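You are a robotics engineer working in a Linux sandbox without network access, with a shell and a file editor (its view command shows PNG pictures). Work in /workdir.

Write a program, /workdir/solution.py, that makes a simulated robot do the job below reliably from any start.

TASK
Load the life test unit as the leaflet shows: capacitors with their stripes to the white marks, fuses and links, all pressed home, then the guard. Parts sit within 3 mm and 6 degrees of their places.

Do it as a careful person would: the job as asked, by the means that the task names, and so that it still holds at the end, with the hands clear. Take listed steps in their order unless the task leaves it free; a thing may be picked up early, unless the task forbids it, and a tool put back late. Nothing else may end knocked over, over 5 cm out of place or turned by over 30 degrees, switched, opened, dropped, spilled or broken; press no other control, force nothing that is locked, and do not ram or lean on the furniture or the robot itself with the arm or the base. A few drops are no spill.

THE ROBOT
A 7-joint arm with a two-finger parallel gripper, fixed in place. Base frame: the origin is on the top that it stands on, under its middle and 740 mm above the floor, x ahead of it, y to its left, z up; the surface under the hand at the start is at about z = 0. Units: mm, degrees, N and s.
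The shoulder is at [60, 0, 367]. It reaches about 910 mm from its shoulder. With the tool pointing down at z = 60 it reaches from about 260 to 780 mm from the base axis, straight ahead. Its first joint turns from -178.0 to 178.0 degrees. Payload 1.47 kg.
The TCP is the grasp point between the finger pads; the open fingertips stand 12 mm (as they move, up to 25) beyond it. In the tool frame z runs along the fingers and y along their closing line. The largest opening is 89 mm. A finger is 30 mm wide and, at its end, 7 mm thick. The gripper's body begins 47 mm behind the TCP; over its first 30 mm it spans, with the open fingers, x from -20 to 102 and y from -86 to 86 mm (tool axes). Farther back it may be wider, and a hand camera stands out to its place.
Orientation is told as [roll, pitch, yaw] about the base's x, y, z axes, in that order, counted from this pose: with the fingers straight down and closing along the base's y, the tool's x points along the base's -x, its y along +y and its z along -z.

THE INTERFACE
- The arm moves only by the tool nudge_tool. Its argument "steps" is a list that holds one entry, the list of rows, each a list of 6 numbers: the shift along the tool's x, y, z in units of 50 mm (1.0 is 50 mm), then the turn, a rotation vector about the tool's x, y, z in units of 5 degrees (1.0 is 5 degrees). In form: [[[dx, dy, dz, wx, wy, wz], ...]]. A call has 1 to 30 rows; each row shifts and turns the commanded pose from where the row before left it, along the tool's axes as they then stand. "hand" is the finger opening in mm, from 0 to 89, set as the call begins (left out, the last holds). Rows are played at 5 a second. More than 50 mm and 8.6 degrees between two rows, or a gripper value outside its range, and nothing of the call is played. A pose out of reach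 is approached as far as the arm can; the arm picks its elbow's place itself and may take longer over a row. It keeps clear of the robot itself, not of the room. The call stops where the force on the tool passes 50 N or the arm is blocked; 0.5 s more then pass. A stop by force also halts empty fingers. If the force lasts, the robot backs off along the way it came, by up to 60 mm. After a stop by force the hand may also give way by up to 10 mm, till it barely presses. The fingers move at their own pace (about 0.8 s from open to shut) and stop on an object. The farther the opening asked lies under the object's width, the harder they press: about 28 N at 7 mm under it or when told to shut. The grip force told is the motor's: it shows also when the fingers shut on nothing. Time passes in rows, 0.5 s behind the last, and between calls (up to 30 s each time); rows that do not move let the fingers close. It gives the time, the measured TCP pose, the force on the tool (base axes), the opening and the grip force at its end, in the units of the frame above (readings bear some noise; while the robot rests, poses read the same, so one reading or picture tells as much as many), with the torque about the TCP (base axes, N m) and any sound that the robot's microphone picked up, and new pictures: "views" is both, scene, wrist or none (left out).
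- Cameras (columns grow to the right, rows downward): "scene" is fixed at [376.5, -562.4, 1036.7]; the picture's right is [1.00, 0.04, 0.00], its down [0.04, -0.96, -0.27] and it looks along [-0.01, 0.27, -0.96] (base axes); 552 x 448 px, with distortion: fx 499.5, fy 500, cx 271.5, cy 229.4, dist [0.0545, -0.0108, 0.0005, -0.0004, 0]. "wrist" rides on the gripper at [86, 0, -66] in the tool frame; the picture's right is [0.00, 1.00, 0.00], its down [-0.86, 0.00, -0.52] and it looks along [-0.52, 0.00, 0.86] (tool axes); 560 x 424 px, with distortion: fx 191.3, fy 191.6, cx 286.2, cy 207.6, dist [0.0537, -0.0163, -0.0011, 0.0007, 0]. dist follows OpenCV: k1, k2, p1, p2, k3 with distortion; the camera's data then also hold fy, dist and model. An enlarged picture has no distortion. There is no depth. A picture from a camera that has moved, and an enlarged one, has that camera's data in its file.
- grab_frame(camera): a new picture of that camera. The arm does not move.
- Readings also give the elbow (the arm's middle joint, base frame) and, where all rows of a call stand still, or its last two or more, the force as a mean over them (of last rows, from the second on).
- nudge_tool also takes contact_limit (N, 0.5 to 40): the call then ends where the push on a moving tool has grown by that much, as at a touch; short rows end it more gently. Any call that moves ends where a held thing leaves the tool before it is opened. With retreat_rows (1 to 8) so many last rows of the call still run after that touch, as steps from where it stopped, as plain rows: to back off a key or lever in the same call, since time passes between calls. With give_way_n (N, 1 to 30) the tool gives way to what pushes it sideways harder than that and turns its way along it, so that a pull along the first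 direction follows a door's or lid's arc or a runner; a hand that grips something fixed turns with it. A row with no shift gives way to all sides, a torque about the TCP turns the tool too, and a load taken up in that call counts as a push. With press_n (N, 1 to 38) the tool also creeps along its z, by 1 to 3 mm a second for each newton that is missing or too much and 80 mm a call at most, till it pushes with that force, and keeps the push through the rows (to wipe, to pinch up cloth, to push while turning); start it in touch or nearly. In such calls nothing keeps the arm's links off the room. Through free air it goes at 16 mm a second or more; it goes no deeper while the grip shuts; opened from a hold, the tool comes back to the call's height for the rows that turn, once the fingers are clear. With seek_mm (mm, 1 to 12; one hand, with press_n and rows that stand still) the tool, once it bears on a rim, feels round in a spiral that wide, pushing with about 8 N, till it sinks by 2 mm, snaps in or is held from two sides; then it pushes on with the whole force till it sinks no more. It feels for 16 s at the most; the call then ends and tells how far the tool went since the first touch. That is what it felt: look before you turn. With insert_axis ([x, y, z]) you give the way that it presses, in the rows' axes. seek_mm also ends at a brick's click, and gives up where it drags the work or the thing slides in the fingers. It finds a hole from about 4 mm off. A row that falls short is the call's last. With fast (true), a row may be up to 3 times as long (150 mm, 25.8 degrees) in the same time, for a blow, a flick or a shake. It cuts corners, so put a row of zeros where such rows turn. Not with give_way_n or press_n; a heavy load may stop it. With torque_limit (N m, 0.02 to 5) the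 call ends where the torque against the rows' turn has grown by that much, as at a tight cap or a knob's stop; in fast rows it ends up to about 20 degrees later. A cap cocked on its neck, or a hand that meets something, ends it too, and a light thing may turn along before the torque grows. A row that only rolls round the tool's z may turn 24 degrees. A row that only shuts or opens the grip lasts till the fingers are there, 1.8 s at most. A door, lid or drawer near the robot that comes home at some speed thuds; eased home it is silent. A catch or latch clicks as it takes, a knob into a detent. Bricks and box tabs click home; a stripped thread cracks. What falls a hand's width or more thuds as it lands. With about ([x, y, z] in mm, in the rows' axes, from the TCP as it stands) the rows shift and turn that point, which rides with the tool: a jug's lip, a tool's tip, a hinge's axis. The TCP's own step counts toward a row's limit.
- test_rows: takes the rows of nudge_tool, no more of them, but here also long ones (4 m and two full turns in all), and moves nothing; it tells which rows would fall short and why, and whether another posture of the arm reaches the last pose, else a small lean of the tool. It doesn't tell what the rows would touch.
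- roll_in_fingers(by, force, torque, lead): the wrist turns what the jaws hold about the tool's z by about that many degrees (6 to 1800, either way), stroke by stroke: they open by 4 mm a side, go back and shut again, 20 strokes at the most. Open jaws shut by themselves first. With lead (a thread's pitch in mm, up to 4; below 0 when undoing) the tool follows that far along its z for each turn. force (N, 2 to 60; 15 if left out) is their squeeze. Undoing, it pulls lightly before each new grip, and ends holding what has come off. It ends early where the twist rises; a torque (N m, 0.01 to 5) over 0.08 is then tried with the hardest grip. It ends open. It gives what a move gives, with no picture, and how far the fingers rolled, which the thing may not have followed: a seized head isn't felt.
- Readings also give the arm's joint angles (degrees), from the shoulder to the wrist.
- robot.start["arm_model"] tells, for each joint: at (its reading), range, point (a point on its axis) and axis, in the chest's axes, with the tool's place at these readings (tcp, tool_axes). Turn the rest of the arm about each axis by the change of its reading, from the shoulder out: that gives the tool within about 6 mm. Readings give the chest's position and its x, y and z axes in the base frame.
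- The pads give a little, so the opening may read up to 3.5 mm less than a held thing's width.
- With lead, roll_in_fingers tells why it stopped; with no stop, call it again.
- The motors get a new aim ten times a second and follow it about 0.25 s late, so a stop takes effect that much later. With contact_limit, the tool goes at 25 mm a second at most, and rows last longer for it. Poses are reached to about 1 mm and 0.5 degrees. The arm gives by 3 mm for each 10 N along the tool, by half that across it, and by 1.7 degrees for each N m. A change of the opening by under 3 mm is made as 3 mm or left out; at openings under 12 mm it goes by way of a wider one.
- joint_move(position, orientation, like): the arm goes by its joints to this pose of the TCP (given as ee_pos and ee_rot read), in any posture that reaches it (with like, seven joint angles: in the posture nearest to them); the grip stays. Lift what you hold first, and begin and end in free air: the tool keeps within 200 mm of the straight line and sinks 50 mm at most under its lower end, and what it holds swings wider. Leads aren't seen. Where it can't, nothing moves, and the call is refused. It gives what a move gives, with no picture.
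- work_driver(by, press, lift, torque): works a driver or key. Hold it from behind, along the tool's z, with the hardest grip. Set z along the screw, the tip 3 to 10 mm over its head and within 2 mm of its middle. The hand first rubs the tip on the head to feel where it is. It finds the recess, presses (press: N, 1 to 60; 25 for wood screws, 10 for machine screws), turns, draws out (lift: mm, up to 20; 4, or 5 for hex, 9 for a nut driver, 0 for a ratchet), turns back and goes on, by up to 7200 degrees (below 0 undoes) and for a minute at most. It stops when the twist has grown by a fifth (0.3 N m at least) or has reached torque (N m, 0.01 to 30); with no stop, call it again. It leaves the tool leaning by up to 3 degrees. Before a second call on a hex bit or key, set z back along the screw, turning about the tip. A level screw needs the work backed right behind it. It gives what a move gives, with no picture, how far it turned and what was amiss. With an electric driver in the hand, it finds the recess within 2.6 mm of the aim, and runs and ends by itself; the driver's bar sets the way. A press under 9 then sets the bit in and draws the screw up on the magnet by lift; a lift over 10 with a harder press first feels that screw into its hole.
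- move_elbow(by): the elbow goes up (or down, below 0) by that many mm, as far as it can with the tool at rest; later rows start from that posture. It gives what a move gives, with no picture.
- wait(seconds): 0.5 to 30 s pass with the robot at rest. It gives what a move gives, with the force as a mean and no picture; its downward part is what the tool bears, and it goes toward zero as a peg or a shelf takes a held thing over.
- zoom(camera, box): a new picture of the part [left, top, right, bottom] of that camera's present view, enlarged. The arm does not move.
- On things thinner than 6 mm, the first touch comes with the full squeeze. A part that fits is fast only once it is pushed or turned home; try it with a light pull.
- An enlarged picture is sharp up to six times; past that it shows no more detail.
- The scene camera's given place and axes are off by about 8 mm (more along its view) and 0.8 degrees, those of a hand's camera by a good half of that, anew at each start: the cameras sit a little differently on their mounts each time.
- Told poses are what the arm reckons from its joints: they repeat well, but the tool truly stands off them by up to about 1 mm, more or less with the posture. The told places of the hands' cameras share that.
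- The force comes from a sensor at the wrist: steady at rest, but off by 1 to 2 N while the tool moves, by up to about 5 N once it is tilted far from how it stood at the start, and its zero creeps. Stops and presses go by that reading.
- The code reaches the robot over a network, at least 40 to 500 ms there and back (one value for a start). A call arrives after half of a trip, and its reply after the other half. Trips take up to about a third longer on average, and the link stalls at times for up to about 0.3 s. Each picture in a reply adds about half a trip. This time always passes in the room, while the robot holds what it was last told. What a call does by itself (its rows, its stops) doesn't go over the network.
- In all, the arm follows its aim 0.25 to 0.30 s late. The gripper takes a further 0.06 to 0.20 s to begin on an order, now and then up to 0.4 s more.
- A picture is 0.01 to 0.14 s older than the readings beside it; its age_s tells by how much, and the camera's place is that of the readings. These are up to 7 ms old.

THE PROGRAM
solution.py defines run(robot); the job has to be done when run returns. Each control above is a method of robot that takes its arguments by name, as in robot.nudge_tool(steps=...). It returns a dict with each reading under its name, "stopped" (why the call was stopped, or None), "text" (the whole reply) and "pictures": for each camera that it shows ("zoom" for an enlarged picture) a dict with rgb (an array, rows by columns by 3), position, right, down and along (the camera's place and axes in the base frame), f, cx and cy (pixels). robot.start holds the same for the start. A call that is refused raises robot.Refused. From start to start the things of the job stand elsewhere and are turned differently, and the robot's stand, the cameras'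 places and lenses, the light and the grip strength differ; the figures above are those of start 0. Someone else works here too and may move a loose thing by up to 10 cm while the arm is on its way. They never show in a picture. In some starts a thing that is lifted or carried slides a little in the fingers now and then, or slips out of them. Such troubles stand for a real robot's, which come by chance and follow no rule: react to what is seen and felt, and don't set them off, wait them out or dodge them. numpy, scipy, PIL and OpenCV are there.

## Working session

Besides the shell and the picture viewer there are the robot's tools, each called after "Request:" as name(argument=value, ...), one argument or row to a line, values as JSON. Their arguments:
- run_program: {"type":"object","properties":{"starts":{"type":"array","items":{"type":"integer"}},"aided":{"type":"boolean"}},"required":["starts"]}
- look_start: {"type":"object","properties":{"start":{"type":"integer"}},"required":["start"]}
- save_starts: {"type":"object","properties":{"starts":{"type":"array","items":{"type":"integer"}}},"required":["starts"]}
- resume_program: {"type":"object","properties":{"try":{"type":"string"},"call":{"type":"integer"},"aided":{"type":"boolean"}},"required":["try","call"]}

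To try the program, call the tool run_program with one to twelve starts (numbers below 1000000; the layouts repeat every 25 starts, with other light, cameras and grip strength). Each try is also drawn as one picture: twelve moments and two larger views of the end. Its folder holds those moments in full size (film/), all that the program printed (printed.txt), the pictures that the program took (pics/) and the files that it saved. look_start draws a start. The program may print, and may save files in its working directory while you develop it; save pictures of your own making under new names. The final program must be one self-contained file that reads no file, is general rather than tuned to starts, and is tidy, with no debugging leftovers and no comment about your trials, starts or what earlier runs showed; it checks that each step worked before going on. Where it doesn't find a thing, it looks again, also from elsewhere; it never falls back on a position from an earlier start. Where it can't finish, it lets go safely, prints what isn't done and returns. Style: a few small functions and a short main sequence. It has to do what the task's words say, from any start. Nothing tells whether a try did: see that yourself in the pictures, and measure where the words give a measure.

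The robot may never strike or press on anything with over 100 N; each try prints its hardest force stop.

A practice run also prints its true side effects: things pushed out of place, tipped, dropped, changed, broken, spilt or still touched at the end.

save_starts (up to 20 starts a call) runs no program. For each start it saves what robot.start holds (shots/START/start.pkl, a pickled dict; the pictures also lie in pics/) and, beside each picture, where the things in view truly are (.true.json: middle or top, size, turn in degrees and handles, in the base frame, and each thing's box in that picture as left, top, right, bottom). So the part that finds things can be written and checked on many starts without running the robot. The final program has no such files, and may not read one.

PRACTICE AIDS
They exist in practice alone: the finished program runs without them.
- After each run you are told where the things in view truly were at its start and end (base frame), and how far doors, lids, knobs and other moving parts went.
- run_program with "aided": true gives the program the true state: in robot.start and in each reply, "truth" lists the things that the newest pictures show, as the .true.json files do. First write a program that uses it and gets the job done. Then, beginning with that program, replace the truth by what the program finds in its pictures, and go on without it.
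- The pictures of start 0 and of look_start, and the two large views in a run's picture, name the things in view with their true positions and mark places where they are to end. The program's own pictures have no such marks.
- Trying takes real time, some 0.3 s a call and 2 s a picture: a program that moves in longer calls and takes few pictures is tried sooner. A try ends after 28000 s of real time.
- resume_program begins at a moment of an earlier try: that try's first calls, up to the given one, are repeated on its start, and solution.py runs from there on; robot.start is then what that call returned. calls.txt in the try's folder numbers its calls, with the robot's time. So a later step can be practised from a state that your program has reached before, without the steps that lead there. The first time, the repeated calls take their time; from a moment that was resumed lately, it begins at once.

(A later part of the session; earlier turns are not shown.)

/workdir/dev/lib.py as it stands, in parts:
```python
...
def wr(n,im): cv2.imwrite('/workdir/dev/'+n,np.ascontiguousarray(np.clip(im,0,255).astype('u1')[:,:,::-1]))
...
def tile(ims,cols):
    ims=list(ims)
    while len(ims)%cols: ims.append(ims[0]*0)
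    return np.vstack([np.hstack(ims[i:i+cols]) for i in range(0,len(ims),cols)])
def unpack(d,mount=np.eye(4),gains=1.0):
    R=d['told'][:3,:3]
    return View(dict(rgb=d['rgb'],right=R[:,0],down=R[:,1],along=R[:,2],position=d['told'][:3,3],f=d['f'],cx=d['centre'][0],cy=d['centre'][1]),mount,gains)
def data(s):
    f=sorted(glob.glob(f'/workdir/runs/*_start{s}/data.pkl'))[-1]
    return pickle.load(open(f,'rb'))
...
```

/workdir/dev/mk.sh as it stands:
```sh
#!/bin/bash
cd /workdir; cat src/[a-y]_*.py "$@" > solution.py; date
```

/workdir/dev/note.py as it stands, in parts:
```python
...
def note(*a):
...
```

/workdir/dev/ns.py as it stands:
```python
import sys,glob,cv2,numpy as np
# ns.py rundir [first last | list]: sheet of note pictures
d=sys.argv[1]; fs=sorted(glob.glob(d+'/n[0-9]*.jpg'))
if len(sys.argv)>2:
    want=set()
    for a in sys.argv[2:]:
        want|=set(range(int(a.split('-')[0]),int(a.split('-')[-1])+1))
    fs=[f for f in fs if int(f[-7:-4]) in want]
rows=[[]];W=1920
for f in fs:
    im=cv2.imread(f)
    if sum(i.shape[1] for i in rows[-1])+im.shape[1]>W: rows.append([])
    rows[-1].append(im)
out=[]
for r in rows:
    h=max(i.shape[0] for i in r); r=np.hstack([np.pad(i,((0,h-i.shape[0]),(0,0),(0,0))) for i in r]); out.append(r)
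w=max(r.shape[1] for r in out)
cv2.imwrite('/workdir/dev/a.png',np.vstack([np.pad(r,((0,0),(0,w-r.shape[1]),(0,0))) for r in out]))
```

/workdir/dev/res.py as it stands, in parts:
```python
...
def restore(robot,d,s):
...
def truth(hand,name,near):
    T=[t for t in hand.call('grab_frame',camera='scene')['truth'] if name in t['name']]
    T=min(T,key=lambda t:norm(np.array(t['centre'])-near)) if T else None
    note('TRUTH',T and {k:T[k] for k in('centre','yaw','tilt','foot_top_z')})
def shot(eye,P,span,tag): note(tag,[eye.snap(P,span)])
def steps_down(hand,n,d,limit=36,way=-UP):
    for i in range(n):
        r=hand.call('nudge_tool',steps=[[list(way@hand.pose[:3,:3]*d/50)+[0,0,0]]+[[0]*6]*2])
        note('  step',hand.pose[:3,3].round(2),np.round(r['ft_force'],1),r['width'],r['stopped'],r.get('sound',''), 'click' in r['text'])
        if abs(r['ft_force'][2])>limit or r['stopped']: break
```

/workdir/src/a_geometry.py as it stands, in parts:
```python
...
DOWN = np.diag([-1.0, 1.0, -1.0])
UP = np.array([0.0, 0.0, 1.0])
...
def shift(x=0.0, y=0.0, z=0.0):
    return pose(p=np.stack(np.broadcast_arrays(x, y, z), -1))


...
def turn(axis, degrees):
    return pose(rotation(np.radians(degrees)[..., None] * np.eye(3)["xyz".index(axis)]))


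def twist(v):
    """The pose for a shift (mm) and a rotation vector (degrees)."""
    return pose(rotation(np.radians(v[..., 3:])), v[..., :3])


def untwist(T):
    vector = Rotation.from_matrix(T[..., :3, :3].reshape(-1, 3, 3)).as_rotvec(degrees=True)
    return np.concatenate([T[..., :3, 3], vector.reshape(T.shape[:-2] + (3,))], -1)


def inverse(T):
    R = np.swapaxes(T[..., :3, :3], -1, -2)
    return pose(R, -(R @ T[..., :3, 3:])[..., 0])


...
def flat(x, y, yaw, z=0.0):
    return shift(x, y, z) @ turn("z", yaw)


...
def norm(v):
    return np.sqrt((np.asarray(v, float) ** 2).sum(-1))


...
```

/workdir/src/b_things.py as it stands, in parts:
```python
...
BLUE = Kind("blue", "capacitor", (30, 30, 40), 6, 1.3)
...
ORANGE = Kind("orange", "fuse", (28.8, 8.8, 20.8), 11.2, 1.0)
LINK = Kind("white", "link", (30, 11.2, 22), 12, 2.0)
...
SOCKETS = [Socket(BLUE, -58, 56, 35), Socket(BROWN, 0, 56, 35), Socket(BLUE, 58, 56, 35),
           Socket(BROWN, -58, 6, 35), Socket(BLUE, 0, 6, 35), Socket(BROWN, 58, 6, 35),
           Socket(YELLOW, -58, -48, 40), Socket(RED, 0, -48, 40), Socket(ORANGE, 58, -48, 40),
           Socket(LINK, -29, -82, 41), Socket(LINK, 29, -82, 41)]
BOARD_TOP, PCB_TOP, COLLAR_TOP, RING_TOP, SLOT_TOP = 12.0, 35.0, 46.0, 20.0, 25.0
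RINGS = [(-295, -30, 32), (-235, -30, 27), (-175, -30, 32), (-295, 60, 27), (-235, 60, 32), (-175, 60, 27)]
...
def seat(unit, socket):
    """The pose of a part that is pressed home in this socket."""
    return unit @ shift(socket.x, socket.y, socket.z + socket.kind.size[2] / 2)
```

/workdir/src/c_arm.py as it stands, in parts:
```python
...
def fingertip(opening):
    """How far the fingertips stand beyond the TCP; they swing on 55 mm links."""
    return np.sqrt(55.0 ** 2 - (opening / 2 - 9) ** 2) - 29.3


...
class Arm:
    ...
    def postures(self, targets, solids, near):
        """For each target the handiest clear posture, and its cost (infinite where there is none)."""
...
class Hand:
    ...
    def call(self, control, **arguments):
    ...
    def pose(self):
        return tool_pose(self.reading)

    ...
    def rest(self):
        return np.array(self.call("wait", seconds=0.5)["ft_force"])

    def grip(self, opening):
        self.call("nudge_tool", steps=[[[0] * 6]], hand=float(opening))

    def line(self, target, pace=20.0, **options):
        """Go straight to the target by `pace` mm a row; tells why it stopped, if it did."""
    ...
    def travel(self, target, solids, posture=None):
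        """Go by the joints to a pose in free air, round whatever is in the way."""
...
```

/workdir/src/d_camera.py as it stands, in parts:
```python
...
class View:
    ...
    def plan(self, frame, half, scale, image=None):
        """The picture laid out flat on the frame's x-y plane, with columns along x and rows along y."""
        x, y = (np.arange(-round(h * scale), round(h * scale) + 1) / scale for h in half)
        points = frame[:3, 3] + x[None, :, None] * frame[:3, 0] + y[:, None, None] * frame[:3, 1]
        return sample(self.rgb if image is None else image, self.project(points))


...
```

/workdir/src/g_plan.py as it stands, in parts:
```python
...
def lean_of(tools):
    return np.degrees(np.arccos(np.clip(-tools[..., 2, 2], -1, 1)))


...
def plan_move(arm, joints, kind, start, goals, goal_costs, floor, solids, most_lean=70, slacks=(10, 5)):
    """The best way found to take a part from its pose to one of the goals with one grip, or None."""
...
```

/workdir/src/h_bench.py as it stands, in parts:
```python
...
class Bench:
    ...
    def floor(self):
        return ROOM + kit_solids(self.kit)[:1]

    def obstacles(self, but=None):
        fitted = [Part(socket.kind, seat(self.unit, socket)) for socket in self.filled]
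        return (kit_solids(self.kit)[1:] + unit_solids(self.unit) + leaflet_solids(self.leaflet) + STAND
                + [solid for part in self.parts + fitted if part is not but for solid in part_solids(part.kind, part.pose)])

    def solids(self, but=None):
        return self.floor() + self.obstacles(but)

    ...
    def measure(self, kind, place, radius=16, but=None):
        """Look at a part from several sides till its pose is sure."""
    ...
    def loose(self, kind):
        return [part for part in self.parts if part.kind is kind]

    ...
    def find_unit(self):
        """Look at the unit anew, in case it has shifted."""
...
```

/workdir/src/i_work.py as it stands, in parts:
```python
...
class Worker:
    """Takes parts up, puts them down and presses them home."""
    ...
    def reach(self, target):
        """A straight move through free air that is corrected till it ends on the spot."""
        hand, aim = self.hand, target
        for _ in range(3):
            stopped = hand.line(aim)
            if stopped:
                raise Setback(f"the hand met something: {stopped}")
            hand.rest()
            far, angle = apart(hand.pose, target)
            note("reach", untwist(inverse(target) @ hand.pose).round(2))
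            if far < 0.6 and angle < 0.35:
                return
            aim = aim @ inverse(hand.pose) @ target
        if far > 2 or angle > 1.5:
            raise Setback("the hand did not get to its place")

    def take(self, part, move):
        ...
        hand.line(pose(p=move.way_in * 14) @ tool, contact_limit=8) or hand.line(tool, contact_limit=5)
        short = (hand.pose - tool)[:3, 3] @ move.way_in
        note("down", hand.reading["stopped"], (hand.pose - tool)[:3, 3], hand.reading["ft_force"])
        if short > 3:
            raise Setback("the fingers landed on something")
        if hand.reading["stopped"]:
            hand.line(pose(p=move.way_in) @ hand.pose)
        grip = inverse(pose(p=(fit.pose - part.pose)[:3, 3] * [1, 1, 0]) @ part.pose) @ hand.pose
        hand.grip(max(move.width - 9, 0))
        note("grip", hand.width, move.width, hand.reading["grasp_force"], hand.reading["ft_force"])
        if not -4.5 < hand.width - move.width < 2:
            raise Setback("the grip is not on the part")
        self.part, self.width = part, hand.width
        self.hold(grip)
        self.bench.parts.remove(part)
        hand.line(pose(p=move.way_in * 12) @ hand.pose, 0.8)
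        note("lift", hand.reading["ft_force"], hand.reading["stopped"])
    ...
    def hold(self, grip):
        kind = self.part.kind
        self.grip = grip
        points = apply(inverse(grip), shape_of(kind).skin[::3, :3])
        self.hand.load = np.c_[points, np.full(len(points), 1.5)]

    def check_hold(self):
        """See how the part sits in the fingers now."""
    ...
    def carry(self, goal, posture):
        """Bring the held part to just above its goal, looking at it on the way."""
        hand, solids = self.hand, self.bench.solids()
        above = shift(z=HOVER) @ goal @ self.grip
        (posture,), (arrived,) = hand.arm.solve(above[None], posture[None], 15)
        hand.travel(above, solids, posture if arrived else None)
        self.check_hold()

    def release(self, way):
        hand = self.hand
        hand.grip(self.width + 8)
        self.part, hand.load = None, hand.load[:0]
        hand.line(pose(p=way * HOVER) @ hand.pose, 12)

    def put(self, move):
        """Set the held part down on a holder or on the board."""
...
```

```bash
cd /workdir; cat > dev/e6.py <<'EOF'
def probe(w,hand,eye,goal,name,offsets,top,n):
    for off in offsets:
        g=goal@twist(np.array(off,float))
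        w.reach(shift(z=top+3)@g@w.grip); z0=(g@w.grip)[2,3]; hand.line(shift(z=top)@g@w.grip); f0=hand.rest(); out=[]
        for i in range(n):
            r=hand.call('nudge_tool',steps=[[list(-UP@hand.pose[:3,:3]/50)+[0,0,0]]+[[0]*6]*2]); f=(np.array(r['ft_force'])-f0)@goal[:3,:3]
            e=(inverse(goal)@hand.pose@inverse(w.grip))[:3,3]; out.append(f"{e[2]:.1f}:{f[2]:.0f}"+('CLICK' if 'click' in r['text'] else ''))
            if f[2]>(7 if any(off) else 34) or r['stopped'] or (any(off) and e[2]<top-8): break
        note('OFFSET',off,'err',e[:2],'f',f,' '.join(out)); shot(eye,goal[:3,3],90,'in'); truth(hand,name,goal[:3,3]); hand.aim=hand.pose
        if not any(off): return
        hand.line(shift(z=top+6-e[2])@hand.pose,5); w.check_hold()
def press(hand,eye,b,goal,k,name):
    hand.grip(0); T=goal@shift(z=k.size[2]/2+fingertip(0))@turn('z',90)@pose(DOWN)
    Ts=T@turn('z',[0,180]); q,c=hand.arm.postures(shift(z=40)@Ts,b.solids(),hand.joints); T=Ts[c.argmin()]
    hand.travel(shift(z=40)@T,b.solids(),q[c.argmin()]); hand.line(shift(z=12)@T); f0=hand.rest(); shot(eye,goal[:3,3],90,'before press'); out=[]
    for i in range(30):
        r=hand.call('nudge_tool',steps=[[list(-UP@hand.pose[:3,:3]/50)+[0,0,0]]+[[0]*6]*2]); f=(np.array(r['ft_force'])-f0)
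        out.append(f"{hand.pose[2,3]-T[2,3]:.1f}:{f[2]:.0f}"+('CLICK' if 'click' in r['text'] else ''))
        if f[2]>38 or r['stopped']: break
    note('PRESS',' '.join(out)); hand.line(shift(z=40)@T); truth(hand,name,goal[:3,3]); hand.grip(30); hand.rest(); shot(eye,goal[:3,3],90,'after press')
def run(robot):
    hand,eye,b=restore(robot,'/workdir/runs/010_start0/state.pkl',0); w=Worker(b); b.find_unit()
    for k,so,name,near in ((LINK,SOCKETS[9],'link',(452,-152)),(ORANGE,SOCKETS[8],'orange',(514,-571))):
      try:
        part=min(b.loose(k),key=lambda p:norm(p.pose[:2,3]-near)); goal=seat(b.unit,so)
        m=plan_move(hand.arm,hand.joints,k,part.pose,goal@shift(z=k.pin_length-6)@turn('z',[0,180]),np.zeros(2),b.floor(),b.obstacles(part),60)
        note('plan',m.cost,lean_of(part.pose@m.grip),lean_of(m.goal@m.grip),m.grip,m.width)
        w.take(part,m); w.carry(m.goal,m.postures[1]); goal=m.goal@shift(z=6-k.pin_length)
        probe(w,hand,eye,goal,name,[(0,3,0,0,0,0),(0,2,0,0,0,0),(0,1,0,0,0,0),(0,-1,0,0,0,0),(0,-2,0,0,0,0),(2,0,0,0,0,0),(-2,0,0,0,0,0),(0,0,0,0,0,0)],14,10)
        w.release(m.way_out); truth(hand,name,goal[:3,3]); press(hand,eye,b,goal,k,name); b.filled.append(so)
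      except Setback as e: note(_tb.format_exc()); hand.grip(50); hand.load=hand.load[:0]; hand.line(shift(z=60)@hand.pose)
    part=min(b.loose(BLUE),key=lambda p:norm(p.pose[:2,3]-[181,-202])); k=BLUE
    goals=np.array([b.kit@flat(x,y,a,RING_TOP+k.size[2]/2) for x,y,_ in RINGS for a in range(0,360,30)])
    m=plan_move(hand.arm,hand.joints,k,part.pose,goals,np.zeros(len(goals)),b.floor(),b.obstacles(part),60)
    w.take(part,m); w.put(m); truth(hand,'blue',part.pose[:3,3])
    part.pose=b.measure(k,part.pose[:3,3],but=part)
    so=SOCKETS[0]; goal=seat(b.unit,so)
    m=plan_move(hand.arm,hand.joints,k,part.pose,goal[None],np.zeros(1),b.floor(),b.obstacles(part),10)
    note('plan',m.cost,lean_of(part.pose@m.grip),lean_of(m.goal@m.grip),m.grip)
    w.take(part,m); w.carry(goal,m.postures[1])
    probe(w,hand,eye,goal,'blue',[(3,0,0,0,0,0),(1.5,0,0,0,0,0),(-1.5,0,0,0,0,0),(0,0,0,0,0,0)],14,30)
    steps_down(hand,12,1,36,UP); truth(hand,'blue',goal[:3,3]); hand.aim=hand.pose; w.release(UP); truth(hand,'blue',goal[:3,3]); press(hand,eye,b,goal,k,'blue')
EOF
dev/mk.sh dev/note.py dev/res.py dev/e6.py
```

```text
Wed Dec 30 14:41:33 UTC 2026
```

Request:
resume_program(
  try="010_start0",
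  call=120,
  aided=true,
)

```text
start 0: the program ran to its end; ended at 764 s after 522 calls; force stops 0; side effects: none; picture: runs/018_start0/film.png
truly, at the start (base frame, mm): life test unit middle [393.0, -300.0, 30.0], turned -45.0 degrees; clear guard middle [646.0, -391.0, 48.0], turned -45.0 degrees; blue test capacitor middle [181.0, -202.0, 27.0], turned -11.0 degrees; brown test capacitor middle [326.0, -159.0, 25.0], turned -70.0 degrees; blue test capacitor middle [426.0, -32.0, 21.0], turned 34.0 degrees; brown test capacitor middle [243.0, -205.0, 25.0], turned -45.0 degrees; blue test capacitor middle [198.0, -60.0, 27.0], turned -148.0 degrees; brown test capacitor middle [305.0, -10.0, 25.0], turned 174.0 degrees; yellow plug-in fuse middle [526.0, -432.0, 30.0], turned 107.0 degrees; red plug-in fuse middle [336.0, -438.0, 10.0], turned -47.0 degrees; orange plug-in fuse middle [514.0, -571.0, 17.0], turned -137.0 degrees; white link plug middle [452.0, -152.0, 18.0], turned -175.0 degrees; white link plug middle [537.0, -588.0, 18.0], turned 21.0 degrees; leaflet middle [604.0, -23.0, 133.0], turned -45.0 degrees; life test kit board middle [414.0, -279.0, 13.0], turned -45.0 degrees; red banana plug middle [217.0, 69.0, 6.0], turned -45.0 degrees
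truly, at the end (base frame, mm): life test unit middle [394.0, -301.0, 30.0], turned -45.0 degrees; clear guard middle [647.0, -391.0, 48.0], turned -45.0 degrees; blue test capacitor middle [392.0, -220.0, 53.0], turned -45.0 degrees; brown test capacitor middle [327.0, -159.0, 25.0], turned -70.0 degrees; blue test capacitor middle [426.0, -32.0, 21.0], turned 34.0 degrees; brown test capacitor middle [244.0, -205.0, 25.0], turned -45.0 degrees; blue test capacitor middle [198.0, -60.0, 27.0], turned -148.0 degrees; brown test capacitor middle [306.0, -11.0, 25.0], turned 174.0 degrees; yellow plug-in fuse middle [526.0, -432.0, 29.0], turned 107.0 degrees; red plug-in fuse middle [336.0, -439.0, 10.0], turned -46.0 degrees; orange plug-in fuse middle [388.0, -396.0, 42.0], turned 127.0 degrees; white link plug middle [257.0, -400.0, 17.0], turned 32.0 degrees; white link plug middle [538.0, -588.0, 18.0], turned 21.0 degrees; life test kit board middle [415.0, -279.0, 13.0], turned -45.0 degrees; leaflet middle [604.0, -23.0, 133.0], turned -45.0 degrees; red banana plug middle [217.0, 69.0, 6.0], turned -45.0 degrees
```

```bash
cd /workdir; cat runs/018_start0/log.txt | grep -v reach | cut -c1-330 | sed 's/ cpu[0-9]*//; s/None  False//'
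```

```text
t184 c4  plan 4.60 37.20 52.44 [  0.   25.5   9.5  95.8  95.8 -47.3] 30.00
t194 c10 [001] hover link at [ 452.5 -145.3   16.6] z[-0.09  1.    0.02] sup 0.91 col 0.98 mar 0 0.73 0.60
t198 c12  down None [ 0.57  0.2  -0.16] [-0.6, 0.1, 0.4]
t199 c13  grip 30.00 30.00 22.50 [-0.6, 0.0, 0.4]
t202 c14  lift [-0.5, 0.1, 0.0] None
t205 c17 [002] held link at [ 453.5 -145.2   60.2] z[-0.08  1.    0.  ] sup 0.91 col 0.93 mar 0 [-1.4 -1.1  0.   0.2 -0.5  0. ]
t216 c23 [003] held link at [ 314.  -336.7  104.1] z[0.01 0.   1.  ] sup 0.9 col 0.7 mar 0 [ 0.3 -0.2 -0.1  0.5 -0.1  0.1]
t229 c34  OFFSET (0, 3, 0, 0, 0, 0) err [-0.66  2.43] f [ 1.97 -0.13  8.7 ] 12.9:0 12.0:0 11.8:3 11.8:6 11.8:9
t229 c35 [004] in
t229 c36  TRUTH {'centre': [311.0, -340.0, 59.0], 'yaw': 135.0, 'tilt': 1, 'foot_top_z': [42.0, 76.0]}
t232 c39 [005] held link at [ 312.3 -338.3   69.6] z[-0.    0.01  1.  ] sup 0.81 col 0.42 mar 0 [ 0.1 -0.4 -0.4  0.2 -0.1  0. ]
t244 c50  OFFSET (0, 2, 0, 0, 0, 0) err [0.45 1.87] f [ 2.89 -0.2   7.5 ] 11.6:2 11.6:5 11.6:8
t244 c51 [006] in
t244 c52  TRUTH {'centre': [310.0, -339.0, 59.0], 'yaw': 135.0, 'tilt': 0, 'foot_top_z': [42.0, 76.0]}
t247 c55 [007] held link at [ 311.8 -337.5   69.4] z[0.01 0.01 1.  ] sup 0.87 col 0.53 mar 0 [ 0.4  0.  -0.3  0.4 -0.1  0. ]
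t259 c66  OFFSET (0, 1, 0, 0, 0, 0) err [0.07 1.43] f [ 2.54 -0.41  8.2 ] 11.8:2 11.8:5 11.7:8
t259 c67 [008] in
t259 c68  TRUTH {'centre': [311.0, -339.0, 59.0], 'yaw': 135.0, 'tilt': 1, 'foot_top_z': [42.0, 76.0]}
t262 c71 [009] held link at [ 312.3 -338.3   68.4] z[0.01 0.01 1.  ] sup 0.82 col 0.39 mar 0 [ 0.1  0.6 -0.2  0.4 -0.2  0.1]
t277 c84  OFFSET (0, -1, 0, 0, 0, 0) err [-1.15 -1.52] f [-0.78  0.5   3.6 ] 10.5:2 8.8:0 8.3:1 8.0:2 6.5:2 6.4:3 5.7:4
t277 c85 [010] in
t277 c86  TRUTH {'centre': [314.0, -338.0, 53.0], 'yaw': 135.0, 'tilt': 1, 'foot_top_z': [36.0, 70.0]}
t280 c89 [011] held link at [ 314.4 -335.7   70.2] z[0.   0.01 1.  ] sup 0.82 col 0.38 mar 0 [ 0.   0.1 -0.4  0.2  0.1 -0. ]
t292 c99  OFFSET (0, -2, 0, 0, 0, 0) err [ 1.93 -0.36] f [1.69 0.44 8.6 ] 11.9:1 11.9:3 11.9:6 11.8:9
t292 c100 [012] in
t292 c101  TRUTH {'centre': [311.0, -337.0, 59.0], 'yaw': 135.0, 'tilt': 1, 'foot_top_z': [42.0, 76.0]}
t296 c104 [013] held link at [ 313.3 -335.2   68.4] z[ 0.01 -0.    1.  ] sup 0.88 col 0.24 mar 0 [-0.   0.5 -0.1 -0.1 -0.1  0.1]
t306 c113  OFFSET (2, 0, 0, 0, 0, 0) err [ 0.78 -0.53] f [2.04 0.51 7.7 ] 11.8:3 11.7:5 11.8:8
t306 c114 [014] in
t306 c115  TRUTH {'centre': [312.0, -337.0, 59.0], 'yaw': 135.0, 'tilt': 1, 'foot_top_z': [42.0, 76.0]}
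t308 c118 [015] held link at [ 313.4 -334.9   67.3] z[0.01 0.01 1.  ] sup 0.85 col 0.38 mar 0 [ 0.4  0.1 -0.1 -0.  -0.3  0.1]
t321 c129  OFFSET (-2, 0, 0, 0, 0, 0) err [-1.13 -1.3 ] f [0.42 0.43 3.  ] 8.1:0 7.3:1 6.7:0 6.4:2 5.8:3
t321 c130 [016] in
t321 c131  TRUTH {'centre': [314.0, -338.0, 53.0], 'yaw': 135.0, 'tilt': 2, 'foot_top_z': [36.0, 70.0]}
t324 c134 [017] held link at [ 314.6 -337.3   70.6] z[0. 0. 1.] sup 0.89 col 0.42 mar 0 [ 0.  -0.1 -0.3 -0.4 -0.1  0. ]
t345 c152  OFFSET (0, 0, 0, 0, 0, 0) err [-0.96  1.33] f [ 5.7   0.39 24.31] 11.8:3 11.8:4 11.7:6 11.8:8 11.8:11 11.8:14 11.8:17 11.8:19 11.7:22 11.7:24
t345 c153 [018] in
t345 c154  TRUTH {'centre': [311.0, -340.0, 59.0], 'yaw': 135.0, 'tilt': 3, 'foot_top_z': [42.0, 76.0]}
t349 c157  TRUTH {'centre': [257.0, -400.0, 17.0], 'yaw': 32.0, 'tilt': 180, 'foot_top_z': [0.0, 34.0]}
t354 c162 [019] before press
t393 c192  PRESS 11.0:-0 10.0:-0 9.0:-0 7.9:-0 6.9:-0 5.9:-0 5.0:-0 3.7:-0 2.9:-0 1.7:-0 0.9:-0 -0.0:-0 -1.1:-0 -2.2:-0 -3.1:-0 -4.0:-0 -5.2:-0 -6.1:-1 -7.2:-1 -8.2:-0 -9.3:-1 -10.3:-0 -11.2:-1 -11.2:-1 -12.4:-1 -13.5:-1 -14.6:-1 -15.8:-0 -16.7:-0 -17.9:-0
t394 c194  TRUTH {'centre': [257.0, -400.0, 17.0], 'yaw': 32.0, 'tilt': 180, 'foot_top_z': [0.0, 34.0]}
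t396 c197 [020] after press
t396 c197  plan 7.30 37.35 52.44 [  0.   27.   10.7  95.8  95.8 -47.3] 28.80
t403 c202 [021] hover orange fuse at [ 511.4 -566.    15.8] z[-0.68  0.73  0.01] sup 1.0 col 0.95 mar 0 0.54 0.27
t407 c204  down None [-0.11 -0.13 -0.04] [0.0, -0.4, 0.6]
t408 c205  grip 28.90 28.80 22.40 [0.1, -0.4, 0.9]
t412 c206  lift [0.0, -0.4, 0.7] None
t414 c209 [022] held orange fuse at [ 512.1 -565.8   60.9] z[-0.67  0.74  0.  ] sup 1.0 col 0.18 mar 0 [-0.4 -0.8 -0.3  0.1 -0.4  0.1]
t420 c213 [023] held orange fuse at [ 400.3 -373.   101.5] z[-0.01 -0.01  1.  ] sup 0.83 col 0.96 mar 0 [ 0.5 -2.  -0.2 -0.6 -0.1  0. ]
t432 c223  OFFSET (0, 3, 0, 0, 0, 0) err [0.01 3.22] f [1.97 0.01 8.  ] 13.5:0 12.3:0 11.5:1 11.5:3 11.6:5 11.5:8
t432 c224 [024] in
t432 c225  TRUTH {'centre': [394.0, -379.0, 58.0], 'yaw': 135.0, 'tilt': 0, 'foot_top_z': [42.0, 74.0]}
t435 c228 [025] held orange fuse at [ 397.6 -376.2   68.2] z[-0.   -0.01  1.  ] sup 0.72 col 0.72 mar 0 [ 0.2 -0.6 -0.  -0.6 -0.3  0. ]
t449 c241  OFFSET (0, 2, 0, 0, 0, 0) err [-1.47  2.35] f [ 2.54 -0.27 10.2 ] 11.7:3 11.7:5 11.8:7 11.8:7 11.8:10
t449 c242 [026] in
t449 c243  TRUTH {'centre': [395.0, -380.0, 58.0], 'yaw': 135.0, 'tilt': 1, 'foot_top_z': [42.0, 74.0]}
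t452 c246 [027] held orange fuse at [ 398.  -376.1   65.7] z[-0.   -0.01  1.  ] sup 0.81 col 0.73 mar 0 [-0.1 -0.3  0.3 -1.2 -0.3  0. ]
t467 c259  OFFSET (0, 1, 0, 0, 0, 0) err [-0.28  1.2 ] f [3.24 0.16 9.1 ] 11.9:2 11.9:2 11.9:5 11.9:7 11.9:9
t467 c260 [028] in
t467 c261  TRUTH {'centre': [394.0, -379.0, 58.0], 'yaw': 135.0, 'tilt': 2, 'foot_top_z': [42.0, 74.0]}
t470 c264 [029] held orange fuse at [ 397.5 -375.6   62.8] z[0.03 0.03 1.  ] sup 0.93 col 0.73 mar 0 [ 0.1  0.6 -0.4  1.7 -0.4  0.1]
t483 c276  OFFSET (0, -1, 0, 0, 0, 0) err [ 0.53 -0.9 ] f [ 4.23 -0.12  8.6 ] 11.6:3 11.6:5 11.6:7 11.5:9
t483 c277 [030] in
t483 c278  TRUTH {'centre': [396.0, -377.0, 58.0], 'yaw': 135.0, 'tilt': 1, 'foot_top_z': [42.0, 74.0]}
t486 c281 [031] held orange fuse at [ 399.2 -373.5   63.2] z[0.   0.01 1.  ] sup 0.82 col 0.65 mar 0 [ 0.3  0.3  0.2 -0.3 -0.2  0.1]
t506 c298  OFFSET (0, -2, 0, 0, 0, 0) err [-0.91  0.85] f [3.17 2.49 8.1 ] 11.6:3 11.5:5 11.2:6 11.1:6 9.8:6 8.4:7 8.4:7 7.6:7 6.9:8
t506 c299 [032] in
t506 c300  TRUTH {'centre': [396.0, -379.0, 58.0], 'yaw': 135.0, 'tilt': 5, 'foot_top_z': [42.0, 74.0]}
t509 c303 [033] held orange fuse at [ 400.  -373.2   63.9] z[-0.06 -0.06  1.  ] sup 0.98 col 0.27 mar 0 [-0.1  0.6  4.8 -6.2 -0.   0.2]
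t522 c315  OFFSET (2, 0, 0, 0, 0, 0) err [ 1.77 -1.05] f [3.32 0.51 7.  ] 11.1:3 11.0:5 10.8:6 9.6:7
t522 c316 [034] in
t522 c317  TRUTH {'centre': [395.0, -376.0, 58.0], 'yaw': 135.0, 'tilt': 1, 'foot_top_z': [42.0, 74.0]}
t525 c320 [035] held orange fuse at [ 398.9 -371.1   62.5] z[0.03 0.03 1.  ] sup 0.96 col 0.62 mar 0 [-0.   0.2  1.6  1.6  0.1 -0.1]
t532 c326  Traceback (most recent call last):
  File "solution.py", line 1460, in run
    probe(w,hand,eye,goal,name,[(0,3,0,0,0,0),(0,2,0,0,0,0),(0,1,0,0,0,0),(0,-1,0,0,0,0),(0,-2,0,0,0,0),(2,0,0,0,0,0),(-2,0,0,0,0,0),(0,0,0,0,0,0)],14,10)
    ~~~~~^^^^^^^^^^^^^^^^^^^^^^^^^^^^^^^^^^^^^^^^^^^^^^^^^^^^^^^^^^^^^^^^^^^^^^^^^^^^^^^^^^^^^^^^^^^^^^^^^^^^^^^^^^^^^^^^^^^^^^^^^^^^^^^^^^^^^^^^^^^^^^^^^
  File "solution.py", line 1435, in probe
    ~~~~~~~^^^^^^^^^^^^^^^^^^^^^^^^^
    raise Setback("the hand did not get to its place")
<run_path>.Setback: the hand did not get to its place

t541 c333 [036] hover blue capacitor at [ 181.4 -205.4   26. ] z[-0.19 -0.98 -0.01] sup 0.93 col 0.64 mar 0 1.36 0.54
t544 c335  down None [-0.51 -0.39  0.13] [0.5, -0.3, 0.9]
t546 c336  grip 29.60 30 27.20 [0.2, -0.3, 1.2]
t550 c337  lift [0.6, -0.4, 0.4] None
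t552 c340 [037] held blue capacitor at [ 181.6 -206.4   71.2] z[-0.2  -0.98 -0.01] sup 0.89 col 0.64 mar 0 [ 0.2  0.   0.3  0.1 -0.7  1.1]
t552 c341  refused joint_move was refused: it found no way there; nothing moved [-69.  12.  -3. 151.  21.  46.  11.] [ 29.  46. -53. 120.   6.  86. 142.] [ 179.1 -216.5   88.7  -98.1  119.5   26.1] [ 286.1 -176.   155.1    1.4 -119.4    0.8]
t560 c346 [038] held blue capacitor at [ 269.7 -177.3   83.8] z[0. 0. 1.] sup 0.88 col 0.37 mar 0 [ 1.  -0.2 -1.2 -0.1  0.2 -0.3]
t565 c350  put stopped in row 7: the force on the tool changed by as much as was asked; the commanded pose now lies on the row's line, as far along as the tool got [-0.1 -0.2  0.3 -0.   0.  -0.2] [-0.2  0.8 -0.1]
t568 c353  TRUTH {'centre': [269.0, -177.0, 37.0], 'yaw': -15.0, 'tilt': 0, 'foot_top_z': [14.0, 60.0]}
t577 c360 [039] measure blue capacitor at [ 269.5 -176.8   39. ] z[0. 0. 1.] sup [0.91 0.91] col [0.49 0.57] mar 1000
t577 c360  plan 1.64 0.31 0.08 [   0.     0.    20.4  109.6 -142.8   -0. ]
t585 c364 [040] hover blue capacitor at [ 269.8 -177.3   39.1] z[0. 0. 1.] sup 0.96 col 0.48 mar 0 0.61 0.13
t588 c366  down None [0.34 0.2  0.49] [0.3, -0.3, 0.8]
t590 c367  grip 29.60 30 27.20 [0.2, -0.3, 0.8]
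t594 c368  lift [0.3, -0.4, 0.2] None
t596 c371 [041] held blue capacitor at [ 270.4 -177.2   84.8] z[0.01 0.01 1.  ] sup 0.92 col 0.52 mar 0 [ 0.5  0.7  0.5 -0.4  0.1 -0.3]
t600 c374 [042] held blue capacitor at [ 391.4 -218.8  100.9] z[ 0. -0.  1.] sup 0.86 col 0.58 mar 0 [0.  0.5 0.  0.2 0.1 0.2]
t614 c386  OFFSET (3, 0, 0, 0, 0, 0) err [ 2.52 -0.24] f [-3.67 -1.01  7.7 ] 13.1:0 11.9:0 11.0:-0 9.8:-0 9.0:1 8.9:3 8.7:5 8.5:8
t614 c387 [043] in
t614 c388  TRUTH {'centre': [393.0, -221.0, 62.0], 'yaw': -46.0, 'tilt': 1, 'foot_top_z': [39.0, 85.0]}
t617 c391 [044] held blue capacitor at [ 393.2 -221.3   73.3] z[0. 0. 1.] sup 0.92 col 0.68 mar 0 [-0.   0.   0.1 -0.2  0.1 -0.2]
t632 c404  OFFSET (1.5, 0, 0, 0, 0, 0) err [ 2.05 -0.49] f [-2.89 -2.35  7.  ] 10.8:0 9.6:-0 8.5:0 8.2:3 8.1:7
t632 c405 [045] in
t632 c406  TRUTH {'centre': [392.0, -220.0, 61.0], 'yaw': -45.0, 'tilt': 0, 'foot_top_z': [38.0, 85.0]}
t635 c409 [046] held blue capacitor at [ 392.8 -220.3   74.1] z[0. 0. 1.] sup 0.91 col 0.68 mar 0 [ 0.3  0.7 -0.1  0.  -0.  -0.1]
t653 c425  OFFSET (-1.5, 0, 0, 0, 0, 0) err [ 0.96 -0.32] f [ 2.21 -3.33  7.59] 11.7:0 10.6:0 10.1:2 10.1:3 9.5:5 8.9:5 8.7:6 8.0:8
t653 c426 [047] in
t653 c427  TRUTH {'centre': [392.0, -219.0, 61.0], 'yaw': -46.0, 'tilt': 1, 'foot_top_z': [38.0, 85.0]}
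t656 c430 [048] held blue capacitor at [ 390.8 -217.4   72.3] z[-0.  0.  1.] sup 0.89 col 0.66 mar 0 [ 0.4  0.3 -0.3 -0.1  0.1 -0.2]
t700 c466  OFFSET (0, 0, 0, 0, 0, 0) err [1.63 0.37] f [-6.6  -4.44 34.8 ] 10.9:2 10.9:4 10.9:7 10.8:9 10.8:11 10.6:13 10.5:15 10.4:18 10.2:20 5.1:5 5.1:8 5.0:11 5.0:13 5.0:16 4.8:18 4.8:21 4.7:24 2.5:20 2.3:23 2.3:24 -0.8:19 -0.8:21 -0.8:24 -0.9:26 -1.8:27 -3.0:27 -3.2:29 -3.2:35
t700 c467 [049] in
t700 c468  TRUTH {'centre': [392.0, -220.0, 53.0], 'yaw': -46.0, 'tilt': 1, 'foot_top_z': [30.0, 76.0]}
t702 c469    step [ 392.9 -219.3   72.4] [-7.4  1.4 31. ] 29.60 
t703 c470    step [ 393.  -219.2   72.4] [-5.6 -0.2 25.7] 29.60 
t704 c471    step [ 393.  -219.2   72.4] [-2.  -3.  22.7] 29.60 
t705 c472    step [ 393.  -219.2   72.4] [-2.1 -1.1 22. ] 29.60 
t706 c473    step [ 393.  -219.2   72.4] [-3.7 -2.  23.9] 29.60 
t708 c474    step [ 393.  -219.2   72.4] [-0.7 -2.8 19.5] 29.60 
t709 c475    step [ 393.  -219.1   72.5] [-0.6 -3.8 16.7] 29.60 
t710 c476    step [ 392.9 -219.1   72.5] [ 0.7 -4.8 10.8] 29.60 
t712 c477    step [ 392.9 -219.    72.5] [-0.1 -4.1 11.7] 29.60 
t713 c478    step [ 392.9 -219.1   72.5] [ 1.  -3.4  8.6] 29.60 
t714 c479    step [ 392.9 -219.    72.5] [ 2.9 -4.9  4.2] 29.60 
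t715 c480    step [ 392.8 -219.    72.5] [ 2.4 -4.3  3.4] 29.60 
t715 c481  TRUTH {'centre': [392.0, -220.0, 53.0], 'yaw': -46.0, 'tilt': 1, 'foot_top_z': [30.0, 77.0]}
t718 c484  TRUTH {'centre': [392.0, -219.0, 53.0], 'yaw': -45.0, 'tilt': 2, 'foot_top_z': [30.0, 77.0]}
t724 c489 [050] before press
t759 c517  PRESS 11.0:0 10.2:0 9.1:0 8.1:0 7.2:-0 6.1:-0 5.0:0 3.9:0 2.9:-0 2.1:-0 1.0:-0 0.4:1 0.3:2 0.3:4 0.2:6 0.1:9 0.0:11 0.0:13 0.0:16 -0.1:18 -0.1:21 -0.1:23 -0.2:26 -0.2:28 -0.3:31 -0.3:34 -0.3:36 -0.3:39
t760 c519  TRUTH {'centre': [392.0, -220.0, 53.0], 'yaw': -45.0, 'tilt': 1, 'foot_top_z': [30.0, 76.0]}
t763 c522 [051] after press
```

```bash
cd /workdir; python dev/ns.py runs/018_start0 10 18 24 30 43 49
```

```text
(no output)
```

View /workdir/dev/a.png

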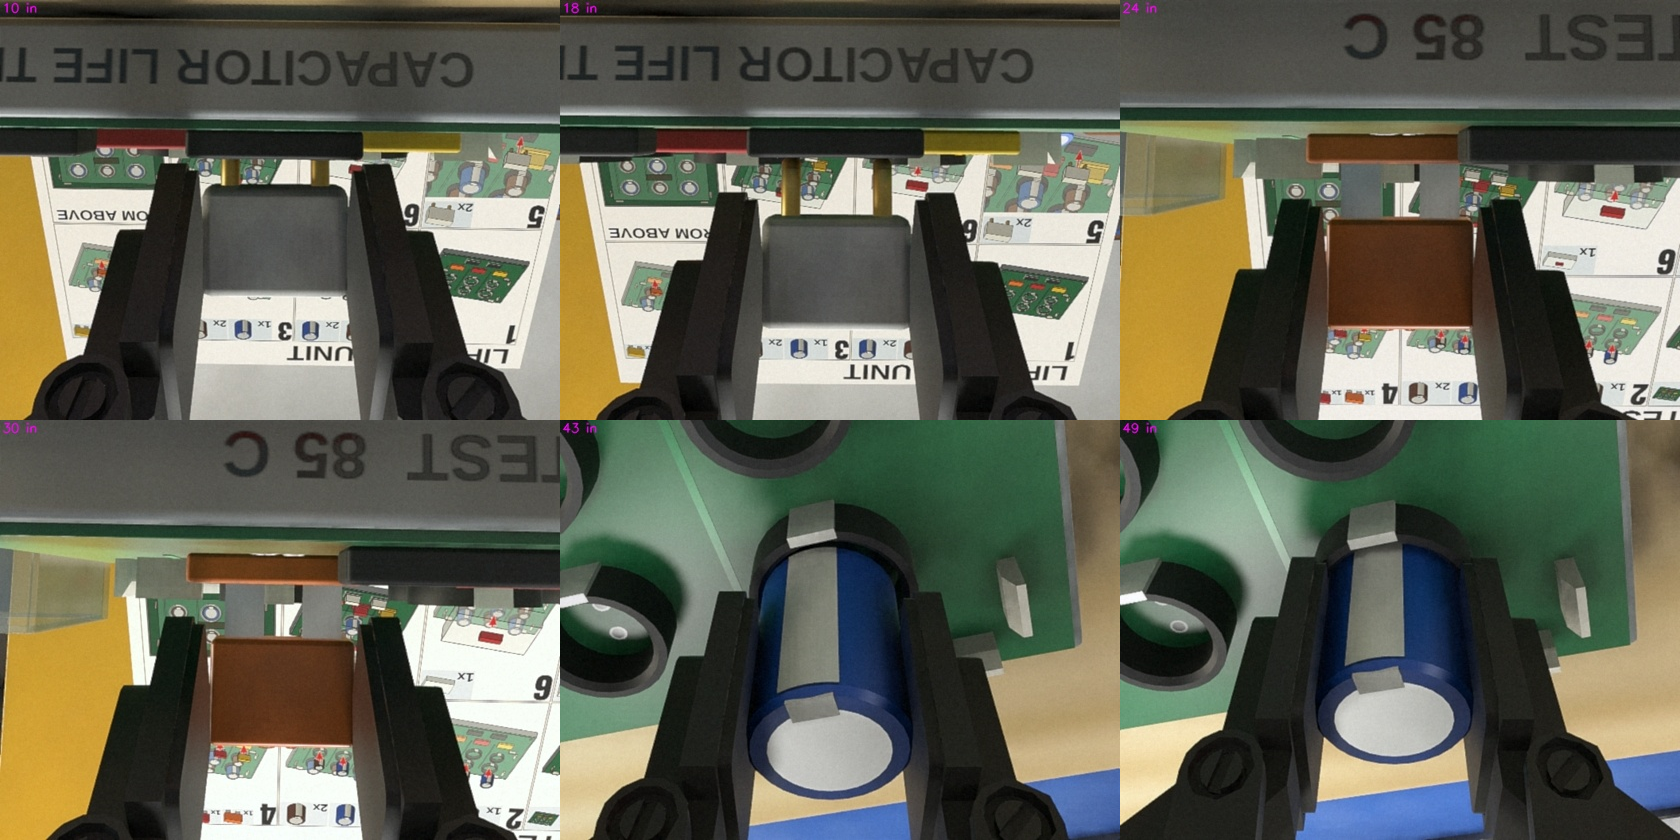

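```bash
cd /workdir/dev; cat > t4.py <<'EOF'
from lib import *
ims=[]
for s in (0,3):
  d=data(s); v=unpack(d['cal'][0],d['mount'],d['gains']); u=d['unit']
  for so in (SOCKETS[1],SOCKETS[7],SOCKETS[9]):
    im=v.plan(u@shift(so.x,so.y,so.z),(24,20),12).copy()
    for i in range(-20,21,2): cv2.line(im,(288+12*i,0),(288+12*i,10 if i%10 else 25),(255,0,255)); cv2.line(im,(0,240+12*i),(10 if i%10 else 25,240+12*i),(255,0,255))
    ims.append(im)
wr('a.png',tile(ims,3))
EOF
python t4.py
```

```text
(no output)
```

View /workdir/dev/a.png

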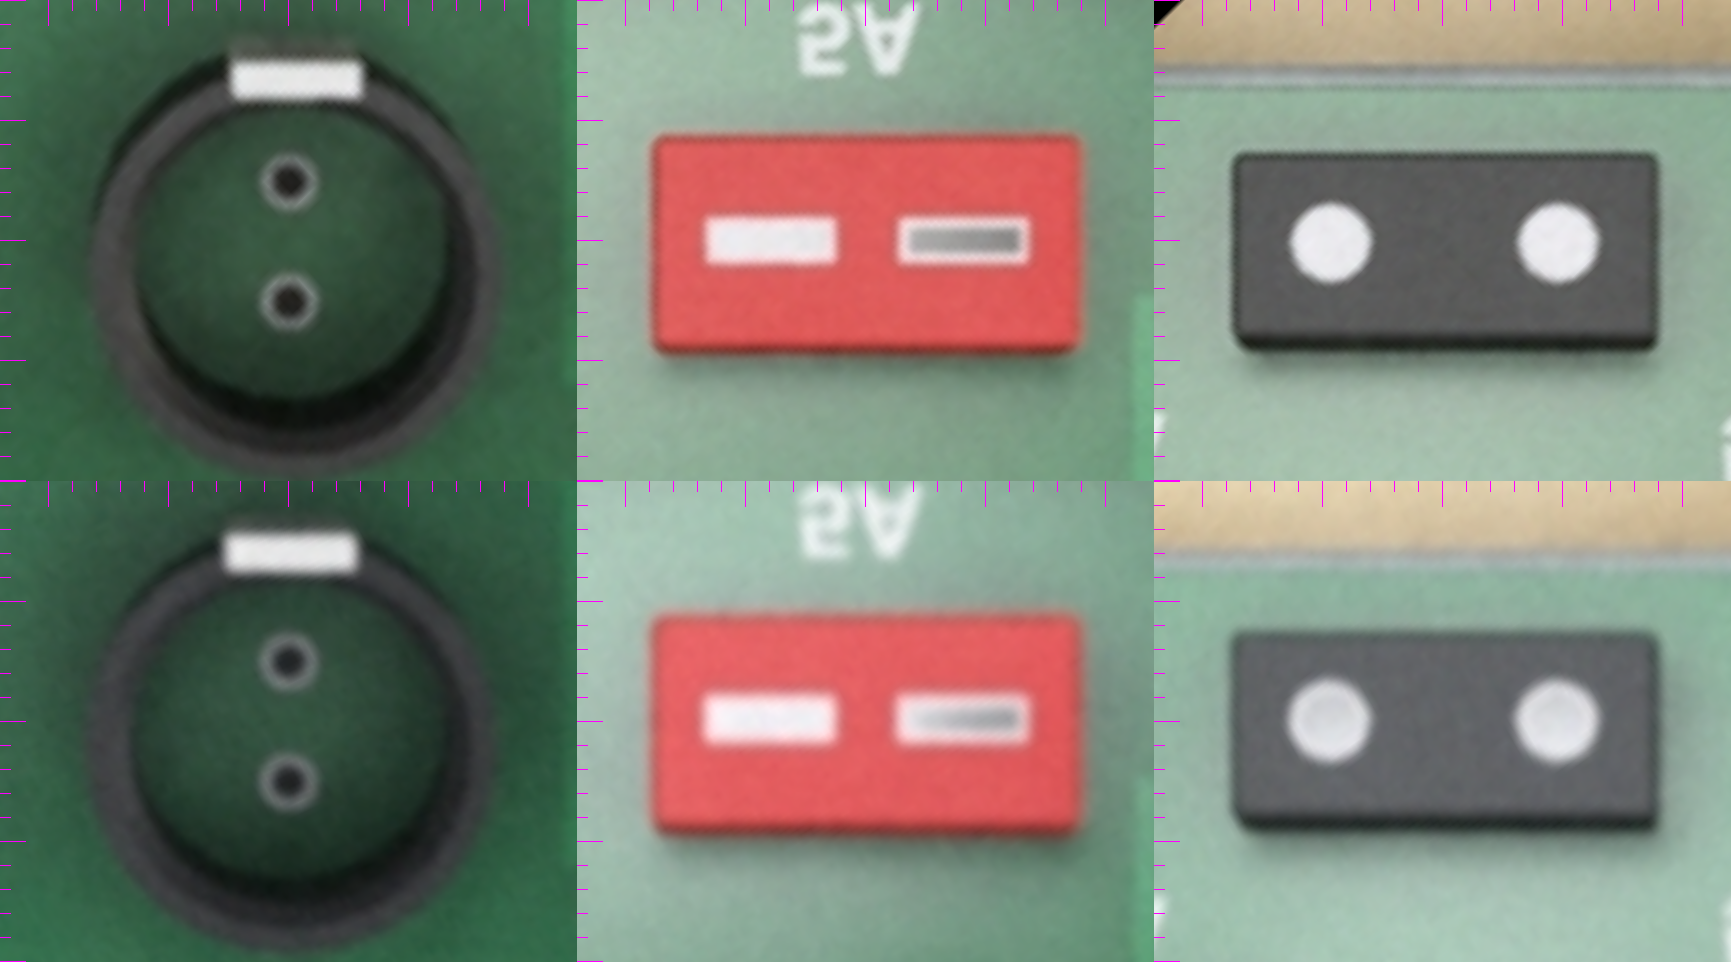

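```bash
cd /workdir; python - <<'EOF'
s=open('src/i_work.py').read()
s=s.replace("""            if far < 0.6 and angle < 0.35:
                return
            aim = aim @ inverse(hand.pose) @ target
""","""            hand.aim = target
            if far < 0.5 and angle < 0.3:
                return
            hand.aim = hand.pose
""").replace("hand, aim = self.hand, target\n        for","hand = self.hand\n        for").replace("stopped = hand.line(aim)","stopped = hand.line(target)")
s=s.replace("hand.grip(max(move.width - 9, 0))","hand.grip(0)")
open('src/i_work.py','w').write(s)
EOF
cat > dev/e7.py <<'EOF'
def run(robot):
    hand,eye,b=restore(robot,'/workdir/runs/010_start0/state.pkl',0); w=Worker(b)
    k=ORANGE; so=SOCKETS[8]; goal=seat(b.unit,so)@turn('z',180); w.part=b.loose(k)[0]; b.parts.remove(w.part)
    hand.grip(0); w.width=hand.width; note(hand.reading['grasp_force'],hand.width)
    w.hold(inverse(pose(goal[:3,:3],[400.3,-373,101.5]))@hand.pose); w.check_hold()
    for off,n in (((0,0),8),((1,1),5),((-3,-1),8),((1,-3),3),((0,0),12)):
        g=goal@shift(*off); w.reach(shift(z=14)@g@w.grip); hand.line(shift(z=9)@g@w.grip,1,contact_limit=1.5)
        note('touch',(inverse(goal)@hand.pose@inverse(w.grip))[:3,3])
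        r=hand.call('nudge_tool',steps=[[[0]*6]*3],press_n=n,seek_mm=4,insert_axis=list(-UP@hand.pose[:3,:3]))
        note('SEEK',off,n,untwist(inverse(goal)@hand.pose@inverse(w.grip)).round(2),r['ft_force'],r['stopped'],r['text'].split('chest axes')[-1][75:]); truth(hand,'orange',goal[:3,3])
        w.check_hold(); hand.aim=hand.pose; hand.line(shift(z=14)@hand.pose,3); w.check_hold()
EOF
dev/mk.sh dev/note.py dev/res.py dev/e7.py; grep -n "^33[2-5] " runs/018_start0/calls.txt
```

```text
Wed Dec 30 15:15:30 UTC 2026
332:332 419.8 s wait
333:333 419.9 s zoom
334:334 421.3 s nudge_tool
335:335 422.4 s wait
```

Request:
resume_program(
  try="018_start0",
  call=333,
  aided=true,
)

```text
start 0: the program ran to its end; ended at 536 s after 70 calls; force stops 0; side effects: life orange fuse is still touched; picture: runs/019_start0/film.png
truly, at the start (base frame, mm): life test unit middle [393.0, -300.0, 30.0], turned -45.0 degrees; clear guard middle [646.0, -391.0, 48.0], turned -45.0 degrees; blue test capacitor middle [181.0, -202.0, 27.0], turned -11.0 degrees; brown test capacitor middle [326.0, -159.0, 25.0], turned -70.0 degrees; blue test capacitor middle [426.0, -32.0, 21.0], turned 34.0 degrees; brown test capacitor middle [243.0, -205.0, 25.0], turned -45.0 degrees; blue test capacitor middle [198.0, -60.0, 27.0], turned -148.0 degrees; brown test capacitor middle [305.0, -10.0, 25.0], turned 174.0 degrees; yellow plug-in fuse middle [526.0, -432.0, 30.0], turned 107.0 degrees; red plug-in fuse middle [336.0, -438.0, 10.0], turned -47.0 degrees; orange plug-in fuse middle [514.0, -571.0, 17.0], turned -137.0 degrees; white link plug middle [452.0, -152.0, 18.0], turned -175.0 degrees; white link plug middle [537.0, -588.0, 18.0], turned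 21.0 degrees; leaflet middle [604.0, -23.0, 133.0], turned -45.0 degrees; life test kit board middle [414.0, -279.0, 13.0], turned -45.0 degrees; red banana plug middle [217.0, 69.0, 6.0], turned -45.0 degrees
truly, at the end (base frame, mm): life test unit middle [393.0, -300.0, 30.0], turned -45.0 degrees; clear guard middle [646.0, -391.0, 48.0], turned -45.0 degrees; blue test capacitor middle [181.0, -202.0, 27.0], turned -11.0 degrees; brown test capacitor middle [326.0, -159.0, 25.0], turned -70.0 degrees; blue test capacitor middle [426.0, -32.0, 21.0], turned 34.0 degrees; brown test capacitor middle [243.0, -205.0, 25.0], turned -45.0 degrees; blue test capacitor middle [198.0, -60.0, 27.0], turned -148.0 degrees; brown test capacitor middle [305.0, -10.0, 25.0], turned 174.0 degrees; yellow plug-in fuse middle [526.0, -432.0, 29.0], turned 107.0 degrees; red plug-in fuse middle [336.0, -438.0, 10.0], turned -46.0 degrees; orange plug-in fuse middle [387.0, -384.0, 69.0], turned 135.0 degrees; white link plug middle [257.0, -400.0, 17.0], turned 32.0 degrees; white link plug middle [537.0, -588.0, 18.0], turned 21.0 degrees; life test kit board middle [414.0, -279.0, 13.0], turned -45.0 degrees; black banana plug middle [762.0, -476.0, 6.0], turned -45.0 degrees; leaflet middle [604.0, -23.0, 133.0], turned -45.0 degrees
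```

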